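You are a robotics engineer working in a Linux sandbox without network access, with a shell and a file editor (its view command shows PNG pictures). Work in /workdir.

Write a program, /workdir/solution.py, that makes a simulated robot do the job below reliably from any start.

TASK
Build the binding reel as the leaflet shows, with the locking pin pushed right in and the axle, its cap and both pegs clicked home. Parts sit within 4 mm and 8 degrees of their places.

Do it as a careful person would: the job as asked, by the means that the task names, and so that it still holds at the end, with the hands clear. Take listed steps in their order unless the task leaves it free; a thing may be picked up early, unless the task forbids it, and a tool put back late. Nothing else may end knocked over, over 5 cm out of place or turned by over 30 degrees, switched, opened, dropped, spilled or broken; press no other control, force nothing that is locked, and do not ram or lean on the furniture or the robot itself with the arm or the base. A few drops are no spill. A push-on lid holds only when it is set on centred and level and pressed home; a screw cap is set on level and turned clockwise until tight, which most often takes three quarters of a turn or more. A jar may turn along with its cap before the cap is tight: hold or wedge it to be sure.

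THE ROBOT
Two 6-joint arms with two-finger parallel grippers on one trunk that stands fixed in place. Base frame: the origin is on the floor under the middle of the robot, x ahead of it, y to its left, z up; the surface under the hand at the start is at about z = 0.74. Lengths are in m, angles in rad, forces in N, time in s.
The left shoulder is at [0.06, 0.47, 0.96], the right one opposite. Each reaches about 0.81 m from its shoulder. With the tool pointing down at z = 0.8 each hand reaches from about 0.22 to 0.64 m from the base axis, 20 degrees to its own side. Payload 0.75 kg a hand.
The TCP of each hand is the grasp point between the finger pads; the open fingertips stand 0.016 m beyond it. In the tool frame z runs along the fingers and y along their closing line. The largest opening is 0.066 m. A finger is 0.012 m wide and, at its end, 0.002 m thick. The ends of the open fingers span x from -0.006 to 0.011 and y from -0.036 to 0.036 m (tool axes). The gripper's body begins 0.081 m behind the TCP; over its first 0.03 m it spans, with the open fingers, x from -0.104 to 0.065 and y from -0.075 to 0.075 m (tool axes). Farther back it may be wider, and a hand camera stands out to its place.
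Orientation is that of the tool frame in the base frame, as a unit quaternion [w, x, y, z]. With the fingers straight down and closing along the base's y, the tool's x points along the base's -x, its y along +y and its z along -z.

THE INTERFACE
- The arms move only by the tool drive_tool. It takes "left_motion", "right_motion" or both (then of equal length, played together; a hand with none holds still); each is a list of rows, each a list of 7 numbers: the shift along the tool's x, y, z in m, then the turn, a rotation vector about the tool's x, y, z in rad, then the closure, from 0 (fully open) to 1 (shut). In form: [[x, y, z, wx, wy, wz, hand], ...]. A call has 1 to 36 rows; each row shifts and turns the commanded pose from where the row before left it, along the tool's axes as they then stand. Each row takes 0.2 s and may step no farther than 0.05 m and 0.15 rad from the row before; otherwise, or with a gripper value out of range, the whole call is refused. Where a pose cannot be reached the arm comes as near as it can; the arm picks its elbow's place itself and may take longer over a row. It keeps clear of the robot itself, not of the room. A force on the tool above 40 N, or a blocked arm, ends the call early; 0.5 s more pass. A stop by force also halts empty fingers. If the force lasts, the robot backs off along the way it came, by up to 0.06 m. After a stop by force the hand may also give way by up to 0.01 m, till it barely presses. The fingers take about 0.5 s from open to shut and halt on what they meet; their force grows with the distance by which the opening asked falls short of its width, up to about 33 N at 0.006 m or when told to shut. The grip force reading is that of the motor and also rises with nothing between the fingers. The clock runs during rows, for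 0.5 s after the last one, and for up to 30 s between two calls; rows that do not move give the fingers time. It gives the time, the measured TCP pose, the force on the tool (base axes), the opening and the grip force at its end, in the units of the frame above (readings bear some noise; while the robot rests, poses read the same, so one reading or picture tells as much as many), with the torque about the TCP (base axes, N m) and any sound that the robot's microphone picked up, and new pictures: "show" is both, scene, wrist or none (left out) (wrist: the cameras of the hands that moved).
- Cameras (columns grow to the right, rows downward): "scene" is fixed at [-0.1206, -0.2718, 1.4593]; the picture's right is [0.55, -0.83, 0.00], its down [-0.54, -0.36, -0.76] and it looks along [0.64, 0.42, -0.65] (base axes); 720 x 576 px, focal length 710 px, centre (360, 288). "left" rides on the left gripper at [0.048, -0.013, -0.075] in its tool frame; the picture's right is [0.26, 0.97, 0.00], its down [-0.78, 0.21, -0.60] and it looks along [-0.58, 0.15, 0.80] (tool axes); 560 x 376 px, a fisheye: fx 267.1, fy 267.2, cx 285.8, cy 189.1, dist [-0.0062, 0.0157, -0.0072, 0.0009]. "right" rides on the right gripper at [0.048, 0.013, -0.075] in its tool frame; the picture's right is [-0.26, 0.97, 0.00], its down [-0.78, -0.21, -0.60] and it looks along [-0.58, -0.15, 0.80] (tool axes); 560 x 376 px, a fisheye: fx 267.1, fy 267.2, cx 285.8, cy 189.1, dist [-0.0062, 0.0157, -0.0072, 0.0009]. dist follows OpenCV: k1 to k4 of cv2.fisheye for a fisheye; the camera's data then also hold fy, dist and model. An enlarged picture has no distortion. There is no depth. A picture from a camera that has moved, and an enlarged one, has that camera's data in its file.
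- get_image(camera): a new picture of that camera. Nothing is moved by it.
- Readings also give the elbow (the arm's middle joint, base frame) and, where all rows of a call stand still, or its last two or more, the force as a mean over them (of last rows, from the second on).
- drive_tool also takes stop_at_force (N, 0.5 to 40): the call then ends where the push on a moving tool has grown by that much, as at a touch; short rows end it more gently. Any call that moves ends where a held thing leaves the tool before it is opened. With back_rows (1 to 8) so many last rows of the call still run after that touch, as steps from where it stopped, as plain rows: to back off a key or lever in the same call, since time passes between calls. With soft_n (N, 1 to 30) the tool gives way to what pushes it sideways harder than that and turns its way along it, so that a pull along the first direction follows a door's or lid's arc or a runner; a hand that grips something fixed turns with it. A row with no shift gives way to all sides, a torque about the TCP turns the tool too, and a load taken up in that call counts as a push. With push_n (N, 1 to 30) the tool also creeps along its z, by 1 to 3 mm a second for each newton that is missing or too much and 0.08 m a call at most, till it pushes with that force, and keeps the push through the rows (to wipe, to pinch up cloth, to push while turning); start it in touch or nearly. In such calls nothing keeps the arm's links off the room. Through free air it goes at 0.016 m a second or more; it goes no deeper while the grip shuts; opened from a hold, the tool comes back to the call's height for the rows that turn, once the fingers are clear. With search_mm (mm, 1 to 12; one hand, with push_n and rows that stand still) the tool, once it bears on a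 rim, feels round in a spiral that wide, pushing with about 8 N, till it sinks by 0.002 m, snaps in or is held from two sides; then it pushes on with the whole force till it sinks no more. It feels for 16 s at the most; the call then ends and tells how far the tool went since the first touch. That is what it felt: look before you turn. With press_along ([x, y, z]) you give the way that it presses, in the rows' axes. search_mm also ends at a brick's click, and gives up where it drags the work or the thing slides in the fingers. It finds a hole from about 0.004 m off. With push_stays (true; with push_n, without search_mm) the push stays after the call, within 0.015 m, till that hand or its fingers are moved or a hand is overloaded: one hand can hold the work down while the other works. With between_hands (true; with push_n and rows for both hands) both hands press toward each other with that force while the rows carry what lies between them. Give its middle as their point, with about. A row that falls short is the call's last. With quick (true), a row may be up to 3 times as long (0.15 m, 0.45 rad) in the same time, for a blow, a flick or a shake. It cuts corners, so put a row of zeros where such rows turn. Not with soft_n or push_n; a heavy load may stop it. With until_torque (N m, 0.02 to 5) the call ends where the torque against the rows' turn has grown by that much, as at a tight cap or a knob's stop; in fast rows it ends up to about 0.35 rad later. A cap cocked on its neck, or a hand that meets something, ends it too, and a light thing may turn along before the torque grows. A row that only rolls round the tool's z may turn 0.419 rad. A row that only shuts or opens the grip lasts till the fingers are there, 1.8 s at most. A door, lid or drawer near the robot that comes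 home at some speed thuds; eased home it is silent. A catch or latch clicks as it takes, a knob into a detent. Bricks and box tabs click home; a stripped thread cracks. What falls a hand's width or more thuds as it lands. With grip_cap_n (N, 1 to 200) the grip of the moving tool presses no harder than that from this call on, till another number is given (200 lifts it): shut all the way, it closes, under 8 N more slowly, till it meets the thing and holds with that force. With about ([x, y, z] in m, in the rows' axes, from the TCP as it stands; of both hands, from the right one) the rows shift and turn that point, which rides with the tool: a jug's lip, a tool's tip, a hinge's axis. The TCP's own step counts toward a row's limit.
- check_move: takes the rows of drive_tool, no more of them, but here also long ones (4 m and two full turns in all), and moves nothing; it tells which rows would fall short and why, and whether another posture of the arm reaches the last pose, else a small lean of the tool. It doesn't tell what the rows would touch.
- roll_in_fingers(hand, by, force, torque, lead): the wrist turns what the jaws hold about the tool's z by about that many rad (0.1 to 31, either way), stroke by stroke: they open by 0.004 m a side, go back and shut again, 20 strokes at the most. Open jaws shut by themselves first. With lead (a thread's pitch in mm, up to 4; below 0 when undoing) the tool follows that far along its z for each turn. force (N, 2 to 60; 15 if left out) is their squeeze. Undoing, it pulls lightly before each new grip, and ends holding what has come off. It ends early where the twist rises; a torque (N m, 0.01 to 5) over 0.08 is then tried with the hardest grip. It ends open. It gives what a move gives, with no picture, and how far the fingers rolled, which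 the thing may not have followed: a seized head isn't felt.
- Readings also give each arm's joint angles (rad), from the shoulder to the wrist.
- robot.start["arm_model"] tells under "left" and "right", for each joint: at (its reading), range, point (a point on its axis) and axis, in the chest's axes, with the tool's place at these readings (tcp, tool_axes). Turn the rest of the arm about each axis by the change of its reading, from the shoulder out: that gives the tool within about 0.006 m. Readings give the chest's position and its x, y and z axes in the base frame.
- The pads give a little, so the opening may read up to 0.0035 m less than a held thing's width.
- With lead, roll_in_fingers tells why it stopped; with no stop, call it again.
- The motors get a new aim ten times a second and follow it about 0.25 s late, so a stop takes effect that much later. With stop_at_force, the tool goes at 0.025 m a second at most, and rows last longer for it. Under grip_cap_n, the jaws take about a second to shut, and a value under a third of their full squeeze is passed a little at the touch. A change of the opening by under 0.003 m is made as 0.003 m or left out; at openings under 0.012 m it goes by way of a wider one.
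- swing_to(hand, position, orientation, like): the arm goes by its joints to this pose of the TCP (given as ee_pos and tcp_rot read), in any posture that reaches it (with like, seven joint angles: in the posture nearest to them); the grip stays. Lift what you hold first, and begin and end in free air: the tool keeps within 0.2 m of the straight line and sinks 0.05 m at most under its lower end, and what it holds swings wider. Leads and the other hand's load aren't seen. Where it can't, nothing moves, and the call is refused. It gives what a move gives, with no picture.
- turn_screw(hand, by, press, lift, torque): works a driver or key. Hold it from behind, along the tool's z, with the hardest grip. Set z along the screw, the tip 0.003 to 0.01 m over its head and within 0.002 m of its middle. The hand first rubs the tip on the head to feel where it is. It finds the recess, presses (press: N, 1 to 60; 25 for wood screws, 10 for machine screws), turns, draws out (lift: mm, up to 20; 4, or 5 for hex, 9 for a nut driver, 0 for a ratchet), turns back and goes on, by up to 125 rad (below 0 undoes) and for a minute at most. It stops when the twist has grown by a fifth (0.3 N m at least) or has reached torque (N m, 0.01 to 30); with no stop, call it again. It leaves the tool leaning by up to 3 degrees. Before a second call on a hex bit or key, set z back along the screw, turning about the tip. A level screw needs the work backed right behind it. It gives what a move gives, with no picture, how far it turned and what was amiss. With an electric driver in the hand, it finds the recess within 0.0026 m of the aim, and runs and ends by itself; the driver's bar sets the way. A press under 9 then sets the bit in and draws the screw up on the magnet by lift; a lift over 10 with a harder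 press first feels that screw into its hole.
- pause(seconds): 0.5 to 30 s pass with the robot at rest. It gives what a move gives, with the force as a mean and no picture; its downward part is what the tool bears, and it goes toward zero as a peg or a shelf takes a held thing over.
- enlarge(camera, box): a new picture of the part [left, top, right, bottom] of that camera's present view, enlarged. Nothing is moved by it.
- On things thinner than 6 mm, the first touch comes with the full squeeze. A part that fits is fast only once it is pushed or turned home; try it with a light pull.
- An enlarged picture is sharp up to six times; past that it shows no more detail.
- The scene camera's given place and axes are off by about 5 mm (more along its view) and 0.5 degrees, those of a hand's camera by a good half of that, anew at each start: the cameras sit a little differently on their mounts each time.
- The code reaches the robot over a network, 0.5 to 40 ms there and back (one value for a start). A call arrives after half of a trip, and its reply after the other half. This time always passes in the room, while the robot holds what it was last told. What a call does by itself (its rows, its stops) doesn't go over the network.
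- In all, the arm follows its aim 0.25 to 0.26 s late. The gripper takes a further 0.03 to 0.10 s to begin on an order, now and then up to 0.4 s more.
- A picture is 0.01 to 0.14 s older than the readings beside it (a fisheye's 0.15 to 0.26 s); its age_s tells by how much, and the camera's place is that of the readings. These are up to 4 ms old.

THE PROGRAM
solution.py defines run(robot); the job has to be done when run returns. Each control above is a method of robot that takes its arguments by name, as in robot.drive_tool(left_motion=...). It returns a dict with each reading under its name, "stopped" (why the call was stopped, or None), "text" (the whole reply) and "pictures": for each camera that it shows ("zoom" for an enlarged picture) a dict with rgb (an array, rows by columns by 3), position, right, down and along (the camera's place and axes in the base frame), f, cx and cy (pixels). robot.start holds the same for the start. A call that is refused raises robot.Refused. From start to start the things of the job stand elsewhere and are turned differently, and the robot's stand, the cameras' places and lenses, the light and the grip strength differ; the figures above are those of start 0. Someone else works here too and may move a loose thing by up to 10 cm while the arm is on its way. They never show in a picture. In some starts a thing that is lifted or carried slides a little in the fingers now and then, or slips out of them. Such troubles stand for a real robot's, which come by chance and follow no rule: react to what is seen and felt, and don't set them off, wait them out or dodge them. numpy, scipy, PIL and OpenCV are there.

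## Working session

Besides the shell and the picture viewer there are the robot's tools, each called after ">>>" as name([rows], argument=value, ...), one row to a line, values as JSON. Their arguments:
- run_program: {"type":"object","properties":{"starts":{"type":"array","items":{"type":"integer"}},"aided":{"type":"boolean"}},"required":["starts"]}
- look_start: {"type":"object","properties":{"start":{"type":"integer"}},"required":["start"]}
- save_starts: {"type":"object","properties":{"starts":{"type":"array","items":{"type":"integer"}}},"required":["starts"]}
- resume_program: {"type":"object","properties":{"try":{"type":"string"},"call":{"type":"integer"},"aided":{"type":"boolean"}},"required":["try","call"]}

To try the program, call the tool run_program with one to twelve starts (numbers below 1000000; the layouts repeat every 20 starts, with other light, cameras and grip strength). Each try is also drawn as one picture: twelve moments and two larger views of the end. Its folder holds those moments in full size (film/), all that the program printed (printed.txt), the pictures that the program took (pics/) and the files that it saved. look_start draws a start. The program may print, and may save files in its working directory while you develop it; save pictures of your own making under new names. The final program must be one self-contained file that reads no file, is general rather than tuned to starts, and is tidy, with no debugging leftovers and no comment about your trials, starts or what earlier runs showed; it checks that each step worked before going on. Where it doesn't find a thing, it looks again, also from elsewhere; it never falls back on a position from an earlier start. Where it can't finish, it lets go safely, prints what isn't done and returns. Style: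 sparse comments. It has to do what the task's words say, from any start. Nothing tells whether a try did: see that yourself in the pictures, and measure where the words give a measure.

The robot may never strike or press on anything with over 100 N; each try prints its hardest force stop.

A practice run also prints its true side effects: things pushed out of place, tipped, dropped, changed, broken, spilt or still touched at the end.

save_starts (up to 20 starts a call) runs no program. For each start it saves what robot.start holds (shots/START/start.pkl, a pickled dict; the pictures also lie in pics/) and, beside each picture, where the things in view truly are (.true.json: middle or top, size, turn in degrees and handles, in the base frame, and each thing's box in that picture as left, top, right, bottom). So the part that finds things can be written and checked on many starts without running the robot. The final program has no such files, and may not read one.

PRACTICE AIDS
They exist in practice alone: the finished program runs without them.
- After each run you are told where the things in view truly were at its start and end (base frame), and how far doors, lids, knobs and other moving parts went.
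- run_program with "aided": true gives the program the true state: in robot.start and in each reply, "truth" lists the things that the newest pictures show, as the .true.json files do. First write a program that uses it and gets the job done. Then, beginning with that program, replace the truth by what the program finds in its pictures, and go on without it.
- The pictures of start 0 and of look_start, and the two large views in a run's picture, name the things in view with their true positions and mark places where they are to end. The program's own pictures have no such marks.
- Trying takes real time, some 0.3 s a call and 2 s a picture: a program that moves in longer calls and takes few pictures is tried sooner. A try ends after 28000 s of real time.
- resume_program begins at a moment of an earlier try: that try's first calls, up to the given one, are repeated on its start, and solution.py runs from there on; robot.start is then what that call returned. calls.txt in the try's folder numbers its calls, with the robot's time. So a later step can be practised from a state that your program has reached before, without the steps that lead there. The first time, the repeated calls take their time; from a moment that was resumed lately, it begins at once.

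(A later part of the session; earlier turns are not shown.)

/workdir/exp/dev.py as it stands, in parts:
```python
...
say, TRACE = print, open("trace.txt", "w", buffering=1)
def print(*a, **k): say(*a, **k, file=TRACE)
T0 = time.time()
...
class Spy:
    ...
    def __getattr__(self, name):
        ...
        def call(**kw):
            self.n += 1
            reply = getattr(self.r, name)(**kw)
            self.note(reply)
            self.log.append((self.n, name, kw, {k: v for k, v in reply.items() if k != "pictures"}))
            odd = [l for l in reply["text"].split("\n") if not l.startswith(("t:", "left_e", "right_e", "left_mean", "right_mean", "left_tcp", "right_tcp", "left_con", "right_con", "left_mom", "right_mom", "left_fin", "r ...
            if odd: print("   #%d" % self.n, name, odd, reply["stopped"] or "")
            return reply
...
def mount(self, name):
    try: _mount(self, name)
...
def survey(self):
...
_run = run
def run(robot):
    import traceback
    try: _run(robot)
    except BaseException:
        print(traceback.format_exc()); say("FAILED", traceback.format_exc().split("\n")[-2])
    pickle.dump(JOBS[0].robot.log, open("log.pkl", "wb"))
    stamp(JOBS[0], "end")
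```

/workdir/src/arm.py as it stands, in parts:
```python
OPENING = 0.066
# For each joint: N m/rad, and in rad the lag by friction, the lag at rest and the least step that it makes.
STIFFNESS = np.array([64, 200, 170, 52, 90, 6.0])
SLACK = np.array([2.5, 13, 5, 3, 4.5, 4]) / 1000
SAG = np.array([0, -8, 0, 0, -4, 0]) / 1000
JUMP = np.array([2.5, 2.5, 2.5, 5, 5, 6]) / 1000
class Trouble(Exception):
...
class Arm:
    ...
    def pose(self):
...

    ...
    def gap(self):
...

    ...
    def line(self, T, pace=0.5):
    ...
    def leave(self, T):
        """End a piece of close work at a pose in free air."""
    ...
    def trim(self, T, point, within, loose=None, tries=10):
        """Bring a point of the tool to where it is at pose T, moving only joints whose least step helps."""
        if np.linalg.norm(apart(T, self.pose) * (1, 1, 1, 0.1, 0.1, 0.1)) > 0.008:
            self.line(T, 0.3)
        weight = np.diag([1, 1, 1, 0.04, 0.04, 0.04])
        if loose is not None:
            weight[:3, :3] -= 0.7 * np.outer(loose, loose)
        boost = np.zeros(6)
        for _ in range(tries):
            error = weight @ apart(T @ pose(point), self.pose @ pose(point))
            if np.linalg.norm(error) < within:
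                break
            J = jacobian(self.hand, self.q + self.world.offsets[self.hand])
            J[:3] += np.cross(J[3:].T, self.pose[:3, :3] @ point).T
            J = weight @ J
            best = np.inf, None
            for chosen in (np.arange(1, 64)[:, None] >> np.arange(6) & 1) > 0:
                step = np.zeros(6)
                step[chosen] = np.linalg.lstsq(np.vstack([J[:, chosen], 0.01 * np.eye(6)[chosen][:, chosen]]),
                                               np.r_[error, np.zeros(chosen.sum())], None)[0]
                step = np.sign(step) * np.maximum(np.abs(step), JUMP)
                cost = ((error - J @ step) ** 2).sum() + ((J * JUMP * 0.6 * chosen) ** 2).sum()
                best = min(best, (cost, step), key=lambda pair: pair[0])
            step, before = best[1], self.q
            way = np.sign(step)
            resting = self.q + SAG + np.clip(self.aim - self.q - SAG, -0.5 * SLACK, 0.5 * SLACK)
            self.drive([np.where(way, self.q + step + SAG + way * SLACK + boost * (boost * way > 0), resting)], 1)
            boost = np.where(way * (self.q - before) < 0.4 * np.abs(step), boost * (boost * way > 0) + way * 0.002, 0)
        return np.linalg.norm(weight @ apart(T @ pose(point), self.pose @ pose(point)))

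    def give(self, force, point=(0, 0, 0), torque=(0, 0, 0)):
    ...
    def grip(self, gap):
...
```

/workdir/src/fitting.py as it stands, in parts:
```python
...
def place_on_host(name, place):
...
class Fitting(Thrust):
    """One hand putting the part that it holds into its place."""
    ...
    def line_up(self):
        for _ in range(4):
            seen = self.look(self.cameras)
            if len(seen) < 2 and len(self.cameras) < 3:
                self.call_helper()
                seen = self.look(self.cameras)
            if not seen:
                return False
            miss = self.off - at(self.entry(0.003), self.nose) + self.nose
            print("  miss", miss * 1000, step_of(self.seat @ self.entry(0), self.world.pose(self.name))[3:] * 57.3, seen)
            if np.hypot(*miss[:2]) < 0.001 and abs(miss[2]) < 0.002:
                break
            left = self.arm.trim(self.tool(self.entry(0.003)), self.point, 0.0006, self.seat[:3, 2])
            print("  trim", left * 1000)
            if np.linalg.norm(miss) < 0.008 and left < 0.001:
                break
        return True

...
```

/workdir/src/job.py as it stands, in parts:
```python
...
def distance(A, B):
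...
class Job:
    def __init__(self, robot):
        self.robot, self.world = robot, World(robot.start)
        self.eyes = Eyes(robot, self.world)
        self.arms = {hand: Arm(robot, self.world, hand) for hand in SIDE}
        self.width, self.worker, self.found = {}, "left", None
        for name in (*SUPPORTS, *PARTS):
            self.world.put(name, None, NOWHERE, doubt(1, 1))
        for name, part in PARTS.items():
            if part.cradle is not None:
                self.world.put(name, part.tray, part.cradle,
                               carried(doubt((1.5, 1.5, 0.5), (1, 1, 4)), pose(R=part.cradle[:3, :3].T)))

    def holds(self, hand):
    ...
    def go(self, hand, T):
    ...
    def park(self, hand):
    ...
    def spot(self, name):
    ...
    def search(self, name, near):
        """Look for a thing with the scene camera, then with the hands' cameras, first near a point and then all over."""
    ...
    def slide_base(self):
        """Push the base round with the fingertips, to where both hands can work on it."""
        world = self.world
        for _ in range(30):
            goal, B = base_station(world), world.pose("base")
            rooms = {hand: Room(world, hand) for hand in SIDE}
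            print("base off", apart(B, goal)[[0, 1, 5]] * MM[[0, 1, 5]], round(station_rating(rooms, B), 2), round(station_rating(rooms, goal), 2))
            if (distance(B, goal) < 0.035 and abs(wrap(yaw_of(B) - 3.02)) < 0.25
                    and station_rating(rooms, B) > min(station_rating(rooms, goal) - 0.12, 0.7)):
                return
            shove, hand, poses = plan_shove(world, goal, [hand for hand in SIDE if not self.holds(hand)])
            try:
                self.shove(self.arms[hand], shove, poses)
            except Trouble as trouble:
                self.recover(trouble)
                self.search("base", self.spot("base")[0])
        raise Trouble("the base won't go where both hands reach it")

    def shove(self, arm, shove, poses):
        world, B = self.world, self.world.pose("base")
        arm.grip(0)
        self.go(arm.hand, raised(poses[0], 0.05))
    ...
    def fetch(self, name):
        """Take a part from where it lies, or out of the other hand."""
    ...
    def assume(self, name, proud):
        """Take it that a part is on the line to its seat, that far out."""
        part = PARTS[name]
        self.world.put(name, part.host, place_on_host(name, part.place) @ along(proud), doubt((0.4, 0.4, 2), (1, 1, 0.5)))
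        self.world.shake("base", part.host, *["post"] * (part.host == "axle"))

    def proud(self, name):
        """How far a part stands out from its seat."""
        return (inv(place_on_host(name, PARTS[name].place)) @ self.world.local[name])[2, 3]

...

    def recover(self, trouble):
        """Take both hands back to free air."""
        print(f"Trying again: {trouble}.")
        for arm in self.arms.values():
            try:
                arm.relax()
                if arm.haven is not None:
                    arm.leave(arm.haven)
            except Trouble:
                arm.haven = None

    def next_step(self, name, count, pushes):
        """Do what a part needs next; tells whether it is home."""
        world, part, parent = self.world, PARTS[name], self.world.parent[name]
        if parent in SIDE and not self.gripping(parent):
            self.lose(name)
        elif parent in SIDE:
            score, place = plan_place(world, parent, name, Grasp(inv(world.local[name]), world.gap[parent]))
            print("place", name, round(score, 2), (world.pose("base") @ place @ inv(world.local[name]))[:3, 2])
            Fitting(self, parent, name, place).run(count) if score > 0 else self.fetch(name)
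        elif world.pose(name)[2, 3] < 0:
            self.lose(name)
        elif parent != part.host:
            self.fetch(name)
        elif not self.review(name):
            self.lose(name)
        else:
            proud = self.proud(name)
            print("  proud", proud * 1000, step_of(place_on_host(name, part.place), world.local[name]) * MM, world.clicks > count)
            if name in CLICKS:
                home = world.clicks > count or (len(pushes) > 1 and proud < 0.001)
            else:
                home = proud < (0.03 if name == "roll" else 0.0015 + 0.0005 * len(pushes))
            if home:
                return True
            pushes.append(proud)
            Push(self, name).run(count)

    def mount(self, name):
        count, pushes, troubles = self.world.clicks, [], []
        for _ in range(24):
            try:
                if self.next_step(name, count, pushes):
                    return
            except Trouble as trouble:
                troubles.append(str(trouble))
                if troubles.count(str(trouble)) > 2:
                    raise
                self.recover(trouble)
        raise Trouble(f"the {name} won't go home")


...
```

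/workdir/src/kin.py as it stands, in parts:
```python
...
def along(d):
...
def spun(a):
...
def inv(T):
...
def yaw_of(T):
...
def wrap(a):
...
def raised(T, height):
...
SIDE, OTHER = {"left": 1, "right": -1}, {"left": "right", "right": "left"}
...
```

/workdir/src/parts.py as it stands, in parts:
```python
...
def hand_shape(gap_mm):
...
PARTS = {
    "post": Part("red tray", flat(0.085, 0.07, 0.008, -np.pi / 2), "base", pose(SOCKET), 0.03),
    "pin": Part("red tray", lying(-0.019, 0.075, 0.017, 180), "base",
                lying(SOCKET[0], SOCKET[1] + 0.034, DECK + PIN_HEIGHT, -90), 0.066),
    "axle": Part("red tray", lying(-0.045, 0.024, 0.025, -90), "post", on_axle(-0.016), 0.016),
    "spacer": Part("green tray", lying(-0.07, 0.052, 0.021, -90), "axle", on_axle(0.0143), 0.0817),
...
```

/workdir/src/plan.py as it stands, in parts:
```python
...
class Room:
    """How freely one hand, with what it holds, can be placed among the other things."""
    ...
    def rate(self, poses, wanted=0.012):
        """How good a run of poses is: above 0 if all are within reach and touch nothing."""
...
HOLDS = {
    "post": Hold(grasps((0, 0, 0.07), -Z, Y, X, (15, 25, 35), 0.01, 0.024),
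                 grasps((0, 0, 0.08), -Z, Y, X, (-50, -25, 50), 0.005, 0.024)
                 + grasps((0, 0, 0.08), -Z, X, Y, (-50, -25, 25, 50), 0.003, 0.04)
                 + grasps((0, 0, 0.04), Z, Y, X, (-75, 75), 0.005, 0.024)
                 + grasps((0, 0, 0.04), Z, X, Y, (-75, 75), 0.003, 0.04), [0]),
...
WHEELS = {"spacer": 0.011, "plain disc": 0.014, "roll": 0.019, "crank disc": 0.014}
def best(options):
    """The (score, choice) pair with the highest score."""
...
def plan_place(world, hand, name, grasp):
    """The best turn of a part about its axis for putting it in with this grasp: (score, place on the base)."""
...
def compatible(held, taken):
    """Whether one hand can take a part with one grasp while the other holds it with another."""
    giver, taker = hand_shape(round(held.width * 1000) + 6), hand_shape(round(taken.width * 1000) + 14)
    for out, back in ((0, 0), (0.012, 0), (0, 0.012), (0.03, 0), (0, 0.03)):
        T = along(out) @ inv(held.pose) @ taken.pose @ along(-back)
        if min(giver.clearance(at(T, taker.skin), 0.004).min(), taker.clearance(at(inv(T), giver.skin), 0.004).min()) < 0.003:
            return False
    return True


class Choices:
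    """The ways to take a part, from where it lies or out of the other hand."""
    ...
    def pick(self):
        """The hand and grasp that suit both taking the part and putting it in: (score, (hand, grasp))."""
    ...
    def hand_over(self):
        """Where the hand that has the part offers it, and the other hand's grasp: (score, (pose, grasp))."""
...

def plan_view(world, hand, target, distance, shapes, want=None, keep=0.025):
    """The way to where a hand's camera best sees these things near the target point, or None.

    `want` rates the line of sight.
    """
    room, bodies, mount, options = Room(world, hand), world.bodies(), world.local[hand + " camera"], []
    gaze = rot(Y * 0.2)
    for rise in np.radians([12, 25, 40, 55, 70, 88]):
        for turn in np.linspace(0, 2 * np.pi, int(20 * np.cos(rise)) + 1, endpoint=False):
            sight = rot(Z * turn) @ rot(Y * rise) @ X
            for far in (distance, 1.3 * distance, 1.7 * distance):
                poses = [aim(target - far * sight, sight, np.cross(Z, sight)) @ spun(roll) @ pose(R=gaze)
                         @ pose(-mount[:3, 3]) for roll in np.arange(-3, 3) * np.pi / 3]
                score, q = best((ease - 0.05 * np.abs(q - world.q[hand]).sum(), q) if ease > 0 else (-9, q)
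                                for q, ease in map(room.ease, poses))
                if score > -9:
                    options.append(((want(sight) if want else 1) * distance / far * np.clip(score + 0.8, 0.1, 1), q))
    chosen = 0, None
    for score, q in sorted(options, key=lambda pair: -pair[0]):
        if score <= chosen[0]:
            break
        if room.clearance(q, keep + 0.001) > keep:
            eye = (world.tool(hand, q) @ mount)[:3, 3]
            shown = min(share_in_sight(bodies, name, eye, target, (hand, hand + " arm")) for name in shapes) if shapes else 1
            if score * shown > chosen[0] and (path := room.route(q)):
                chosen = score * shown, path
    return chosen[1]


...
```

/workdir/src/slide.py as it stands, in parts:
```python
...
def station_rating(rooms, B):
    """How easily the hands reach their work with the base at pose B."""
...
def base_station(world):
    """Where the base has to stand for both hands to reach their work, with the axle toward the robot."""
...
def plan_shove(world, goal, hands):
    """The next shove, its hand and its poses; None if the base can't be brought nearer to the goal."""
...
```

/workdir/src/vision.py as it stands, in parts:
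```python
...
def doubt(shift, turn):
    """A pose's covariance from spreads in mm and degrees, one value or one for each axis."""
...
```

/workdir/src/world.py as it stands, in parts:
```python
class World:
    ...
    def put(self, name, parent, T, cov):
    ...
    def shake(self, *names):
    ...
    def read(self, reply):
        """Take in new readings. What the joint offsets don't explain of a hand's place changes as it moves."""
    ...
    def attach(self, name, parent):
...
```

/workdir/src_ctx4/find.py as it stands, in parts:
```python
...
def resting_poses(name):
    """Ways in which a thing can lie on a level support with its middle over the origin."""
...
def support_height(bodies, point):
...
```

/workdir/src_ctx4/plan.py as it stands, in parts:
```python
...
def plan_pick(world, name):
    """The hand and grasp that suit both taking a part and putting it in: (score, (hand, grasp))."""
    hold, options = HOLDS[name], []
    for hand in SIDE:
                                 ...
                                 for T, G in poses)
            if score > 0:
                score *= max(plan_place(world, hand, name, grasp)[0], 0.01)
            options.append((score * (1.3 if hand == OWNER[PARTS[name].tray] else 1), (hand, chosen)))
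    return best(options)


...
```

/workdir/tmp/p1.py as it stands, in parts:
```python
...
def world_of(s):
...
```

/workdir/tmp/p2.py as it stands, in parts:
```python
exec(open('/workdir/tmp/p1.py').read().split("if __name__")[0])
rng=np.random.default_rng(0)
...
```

```bash
cd /workdir; python3 - <<'EOF'
import re
def sub(path, old, new, n=1):
    s = open(path).read()
    assert s.count(old) >= 1, (path, old)
    open(path, "w").write(s.replace(old, new, n))

# arm
sub("src/arm.py", '''# For each joint: N m/rad, and in rad the lag by friction, the lag at rest and the least step that it makes.''',
'''# For each joint: N m/rad, and in rad the usual and greatest lag by friction, the lag at rest and the least step.''')
sub("src/arm.py", '''SAG = np''', '''BAND = np.array([4.5, 18, 11, 7, 7, 7]) / 1000
SAG = np''')
sub("src/arm.py", '''            boost = np.where(way * (self.q - before)''', '''            self.aim = self.q + SAG + np.clip(self.aim - self.q - SAG, -BAND, BAND)
            boost = np.where(way * (self.q - before)''')
sub("src/arm.py", '''way * 0.002, 0)
''', '''way * 0.002, 0)
            boost = np.clip(boost, SLACK - BAND - 0.002, BAND - SLACK + 0.002)
''')
# fitting
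sub("src/fitting.py", "np.hypot(*miss[:2]) < 0.001 and abs(miss[2]) < 0.002", "np.hypot(*miss[:2]) < 0.0012 and abs(miss[2]) < 0.0025")
sub("src/fitting.py", "left < 0.001:", "left < 0.0014:")
# plan
sub("src/plan.py", '''    giver, taker = hand_shape(round(held.width * 1000) + 6), hand_shape(round(taken.width * 1000) + 14)
    for out, back in ((0, 0), (0.012, 0), (0, 0.012), (0.03, 0), (0, 0.03)):
        T = along(out) @ inv(held.pose) @ taken.pose @ along(-back)
''', '''    for out, back, loose, wide in ((0, 0, 0, 0), (0, 0, 0, 14), (0, 0, 7, 0), (0.012, 0, 7, 0), (0, 0.012, 0, 14),
                                   (0.03, 0, 7, 0), (0, 0.03, 0, 14)):
        giver, taker = hand_shape(round(held.width * 1000) + loose), hand_shape(round(taken.width * 1000) + wide)
        T = along(out) @ inv(held.pose) @ taken.pose @ along(-back)
''')
sub("src/plan.py", '''def plan_view(''', '''def plan_put_down(world, hand, name):
    """The hand's pose that lays what it holds back in its cradle, or else on a free spot: (score, pose)."""
    part, bodies, grasp = PARTS[name], world.bodies(), inv(world.local[name])
    bare, laden = Room(world, hand, skip=[name]), Room(world, hand)
    spots = [np.array([x, y, 0.002]) for x in np.arange(0.32, 0.58, 0.05) for y in np.arange(-0.2, 0.65, 0.06)]
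    options = [(laden, 1, pose(spot + Z * support_height(bodies, spot)) @ T) for spot in spots for T in resting_poses(name)[::8]]
    if part.cradle is not None:
        options += [(bare, 5, raised(world.pose(part.tray) @ part.cradle @ spun(spin), 0.002)) for spin in HOLDS[name].spins]
    return best((worth * room.rate([T @ grasp, raised(T @ grasp, 0.05)], 0.002), T @ grasp) for room, worth, T in options)


def plan_view(''')
# job
sub("src/job.py", '''            if (distance(B, goal) < 0.035 and abs(wrap(yaw_of(B) - 3.02)) < 0.25
                    and station_rating(rooms, B) > min(station_rating(rooms, goal) - 0.12, 0.7)):
                return
            shove, hand, poses = plan_shove(world, goal, [hand for hand in SIDE if not self.holds(hand)])
            try:
                self.shove(self.arms[hand], shove, poses)
            except Trouble as trouble:
                self.recover(trouble)
                self.search("base", self.spot("base")[0])
        raise Trouble("the base won't go where both hands reach it")

    def shove(self, arm, shove, poses):
        world, B = self.world, self.world.pose("base")
''', '''            if (distance(B, goal) < 0.035 and self.askew() < 0.25
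                    and station_rating(rooms, B) > min(station_rating(rooms, goal) - 0.12, 0.7)):
                return
            plan = plan_shove(world, goal, [hand for hand in SIDE if not self.holds(hand)])
            if not plan:
                break
            try:
                self.shove(*plan)
            except Trouble as trouble:
                self.recover(trouble)
                self.search("base", self.spot("base")[0])
        if self.askew() > 0.45:
            raise Trouble("the base won't go where both hands reach it")

    def askew(self):
        return abs(wrap(yaw_of(self.world.pose("base")) - 3.02))

    def shove(self, shove, hand, poses):
        world, arm, B = self.world, self.arms[hand], self.world.pose("base")
''')
sub("src/job.py", '''        self.world.shake("base", part.host, *["post"] * (part.host == "axle"))
''', '''        self.world.shake("base", part.host, *["post"] * (part.host == "axle"))
        for other in WHEELS:
            if self.world.parent[other] == part.host and other != name and self.proud(other) > proud + 0.001:
                self.world.local[other] = PARTS[other].place_on_host @ along(proud)
'''.replace("PARTS[other].place_on_host", "place_on_host(other, PARTS[other].place)"))
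sub("src/job.py", '''            Fitting(self, parent, name, place).run(count) if score > 0 else self.fetch(name)
''', '''            if score > 0:
                Fitting(self, parent, name, place).run(count)
            elif (passes := passes + [parent]):
                pass
'''.replace('''            elif (passes := passes + [parent]):
                pass
''', '''            else:
                self.passes += 1
                if self.passes > 4:
                    raise Trouble(f"neither hand can bring the {name} to its place")
                self.fetch(name)
'''))
sub("src/job.py", '''        count, pushes, troubles = self.world.clicks, [], []
''', '''        count, pushes, troubles, self.passes = self.world.clicks, [], [], 0
''')
sub("src/job.py", '''self.width, self.worker, self.found = {}, "left", None''', '''self.width, self.worker, self.found, self.passes = {}, "left", None, 0''')
s = open("src/job.py").read()
s = s[:s.index("\n\ndef run(robot):")] + '''
    def put_down(self, hand, name):
        arm = self.arms[hand]
        score, T = plan_put_down(self.world, hand, name)
        if score > 0:
            self.go(hand, raised(T, 0.05))
            arm.line(T, 0.2)
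            arm.grip(arm.gap + 0.012)
            self.world.attach(name, None)
            arm.leave(raised(arm.pose, 0.06))

    def finish(self):
        """Lay down what is still held and take the hands out of the way."""
        for hand in SIDE:
            try:
                for name in PARTS:
                    if self.world.parent[name] == hand:
                        self.put_down(hand, name)
                self.park(hand)
            except Trouble as trouble:
                print(f"The {hand} hand stays where it is: {trouble}.")


def run(robot):
    job, undone = Job(robot), list(PARTS)
    try:
        job.survey()
        job.slide_base()
        while undone:
            job.mount(undone[0])
            undone.pop(0)
    except (Trouble, robot.Refused) as trouble:
        print(f"Giving up: {trouble}. Not in place: {', '.join(undone)}.")
        job.recover()
    job.finish()
'''
s = s.replace('''    def recover(self, trouble):
        """Take both hands back to free air."""
        print(f"Trying again: {trouble}.")
''', '''    def recover(self, trouble=None):
        """Take both hands back to free air."""
        if trouble:
            print(f"Trying again: {trouble}.")
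''')
open("src/job.py", "w").write(s)

sub("exp/dev.py", '''            self.n += 1
''', '''            self.n += 1
            if time.time() - T0 > 6000 or self.last["t"] > 2600: raise TimeoutError("dev limit")
''')
sub("exp/dev.py", '''    try: _run(robot)
''', '''    try:
        _run(robot)
        say(*[l[:150] for l in open("trace.txt") if l.startswith(("Giving", "Trying"))][-4:], "END")
''')
EOF
./build.sh exp/dev.py; cat tmp/p1.py | head -40; cat tmp/layouts.py | head -30
```

```text
exec(open('/workdir/tmp/layouts.py').read().split("if __na"+"me__")[0])
def world_of(s):
    start=pickle.load(open(f'/workdir/shots/{s}/start.pkl','rb')); W=World(start); t=truths(s)
    if 'red parts tray' not in t: t['red parts tray']=[dict(centre=(np.array(t['reel post'][0]['centre'])-rot(Z*np.radians(t['reel post'][0]['yaw']+96))@[.085,.07,0]),yaw=t['reel post'][0]['yaw']+6)] if 'reel post' in t else None
    if t['red parts tray'] is None: return None
    def fl(n,tray=False):
        u=t[n][0]; yaw=np.radians(u['yaw'])
        return flat(*u['centre'][:2],TABLE,wrap(2*(yaw+np.pi/2))/2 if tray else yaw)
    c=doubt(1,1); W.put('base',None,fl('reel base'),c)
    for n in ('red','green'):
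        if n+' parts tray' not in t: return None
        W.put(n+' tray',None,fl(n+' parts tray',True),c)
    for n,p in PARTS.items():
        W.put(n,p.tray,p.cradle if p.cradle is not None else inv(W.pose(p.tray))@fl('guide bar')@along(.008) if 'guide bar' in t else flat(.026,0,.008,0),c)
    return W
def goal_of(W):
    G=W.pose('green tray'); x=G[0,3]-.035
    y=.112
    while SHAPES['green tray'].clearance(at(inv(G)@flat(x,y,TABLE,np.pi),SHAPES['base'].skin)).min()<.022: y+=.003
    return flat(x,y,TABLE,np.pi)
if __name__=='__main__':
  for s in map(int,sys.argv[1:]):
    W=world_of(s)
    if W is None: print(s,'no tray'); continue
    t=time.time(); W.local['base']=base_station(W); print(s,W.local['base'][:2,3],np.degrees(yaw_of(W.local['base'])).round(),end=' ')
    for n,p in PARTS.items():
        sc,ch=Choices(W,n).pick()
        if not ch: print(n,'NONE',end=' '); W.put(n,'base',p.place,doubt(1,1)); continue
        h,G=ch; s2,place=plan_place(W,h,n,G)
        A=W.pose(n)@G.pose; B=W.pose('base')@place@G.pose
        if len(sys.argv)<4: print(f'  {n:11s} {h} {sc/max(s2,.01):.2f} {s2:.2f} pick z',A[:3,2],'x',A[:3,0],'place z',B[:3,2],'x',B[:3,0],W.joints_for(h,B))
        else: print(f'{n[:3]}{h[0].upper()} {sc/max(s2,.01):.1f}/{s2:.1f}',end=' ')
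        W.put(n,'base',p.place,doubt(1,1))
    print('%.0fs'%(time.time()-t),flush=True)
exec(open('/workdir/tmp/lib.py').read())
def truths(s):
    out={}
    for f in glob.glob(f'/workdir/shots/{s}/pics/*.true.json'):
        d=json.load(open(f)); d=d if isinstance(d,list) else d.get('things',d)
        for t in d:
            out.setdefault(t['name'],[])
            if not any(np.allclose(t['centre'],u['centre']) for u in out[t['name']]): out[t['name']].append(t)
    return out
if __name__=='__main__':
  for s in range(20):
    t=truths(s); b=t['reel base'][0]; B=flat(*b['centre'][:2],TABLE,np.radians(b['yaw']))
    so=at(B,SOCKET); d=np.linalg.norm((so-shoulder('left'))[:2])
    def f(n): 
        return (*t[n][0]['centre'][:2],t[n][0]['yaw']) if n in t else None
    print(s,'base',f('reel base'),'d %.3f'%d,'red',f('red parts tray'),'green',f('green parts tray'),'leaf',f('binding reel leaflet'),'bar',f('guide bar'))
```

```bash
cd /workdir; cat > tmp/p3.py <<'EOF'
exec(open('/workdir/tmp/p1.py').read().split("if __na"+"me__=='__main__':\n  for s in map")[0])
for s in map(int,sys.argv[1:]):
    W=world_of(s); W.local['base']=base_station(W); print(s,W.local['base'][:2,3],np.degrees(yaw_of(W.local['base'])).round())
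    for n,p in PARTS.items():
        t=time.time(); sc,ch=Choices(W,n).pick()
        if not ch: print(n,'NONE'); W.put(n,'base',p.place,doubt(1,1)); continue
        h,G=ch; s2,place=plan_place(W,h,n,G); t1=time.time()
        W.put(n,h,inv(G.pose),doubt(1,1)); W.gap[h]=G.width
        pd=plan_put_down(W,h,n)[0]; t2=time.time()
        ho=Choices(W,n).hand_over()[0] if s2<.05 else None
        print(f'  {n:11s} {h} {sc:.2f} place {s2:.2f} down {pd:.2f} over {ho} {t1-t:.0f}s {t2-t1:.0f}s {time.time()-t2:.0f}s',flush=True)
        W.gap[h]=.066; W.put(n,'base',p.place,doubt(1,1))
EOF
(python3 tmp/p3.py 12 > tmp/o1 2>&1 &) ; python3 tmp/p3.py 9; sleep 20; cat tmp/o1
```

```text
9 [0.38 0.2 ] -179.0
  post        left 1.29 place 1.00 down 5.00 over None 0s 6s 0s
  pin         left 0.27 place 0.50 down 5.00 over None 1s 2s 0s
  axle        left 1.28 place 1.00 down 5.00 over None 1s 2s 0s
  spacer      right 0.34 place 0.39 down 4.41 over None 2s 1s 0s
  plain disc  left 0.78 place 0.93 down 4.31 over None 0s 2s 0s
  roll        right 0.26 place 0.27 down 4.06 over None 0s 1s 0s
  crank disc  right 0.45 place 0.36 down 5.00 over None 0s 2s 0s
  cap         right 0.44 place 0.37 down 4.94 over None 2s 1s 0s
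  first peg   left 0.98 place 0.82 down 5.00 over None 2s 2s 0s
  second peg  left 0.98 place 0.82 down 5.00 over None 2s 2s 0s
  bar         left 0.32 place 0.60 down 1.00 over None 0s 3s 0s
12 [0.43 0.21] -179.0
  post        left 1.29 place 1.00 down 5.00 over None 0s 6s 0s
  pin         left 0.25 place 0.50 down 5.00 over None 1s 2s 0s
  axle        left 1.30 place 1.00 down 5.00 over None 1s 2s 0s
  spacer      left 0.26 place 0.48 down 3.10 over None 3s 2s 0s
  plain disc  left 0.71 place 0.93 down 4.22 over None 0s 2s 0s
  roll        right 0.13 place 0.18 down 3.27 over None 0s 1s 0s
  crank disc  right 0.30 place 0.26 down 4.81 over None 0s 2s 0s
  cap         right 0.35 place 0.31 down 4.74 over None 2s 1s 0s
  first peg   left 0.96 place 0.76 down 5.00 over None 2s 2s 0s
  second peg  left 0.98 place 0.82 down 5.00 over None 2s 2s 0s
  bar         left 0.29 place 0.53 down 1.00 over None 0s 3s 0s
```

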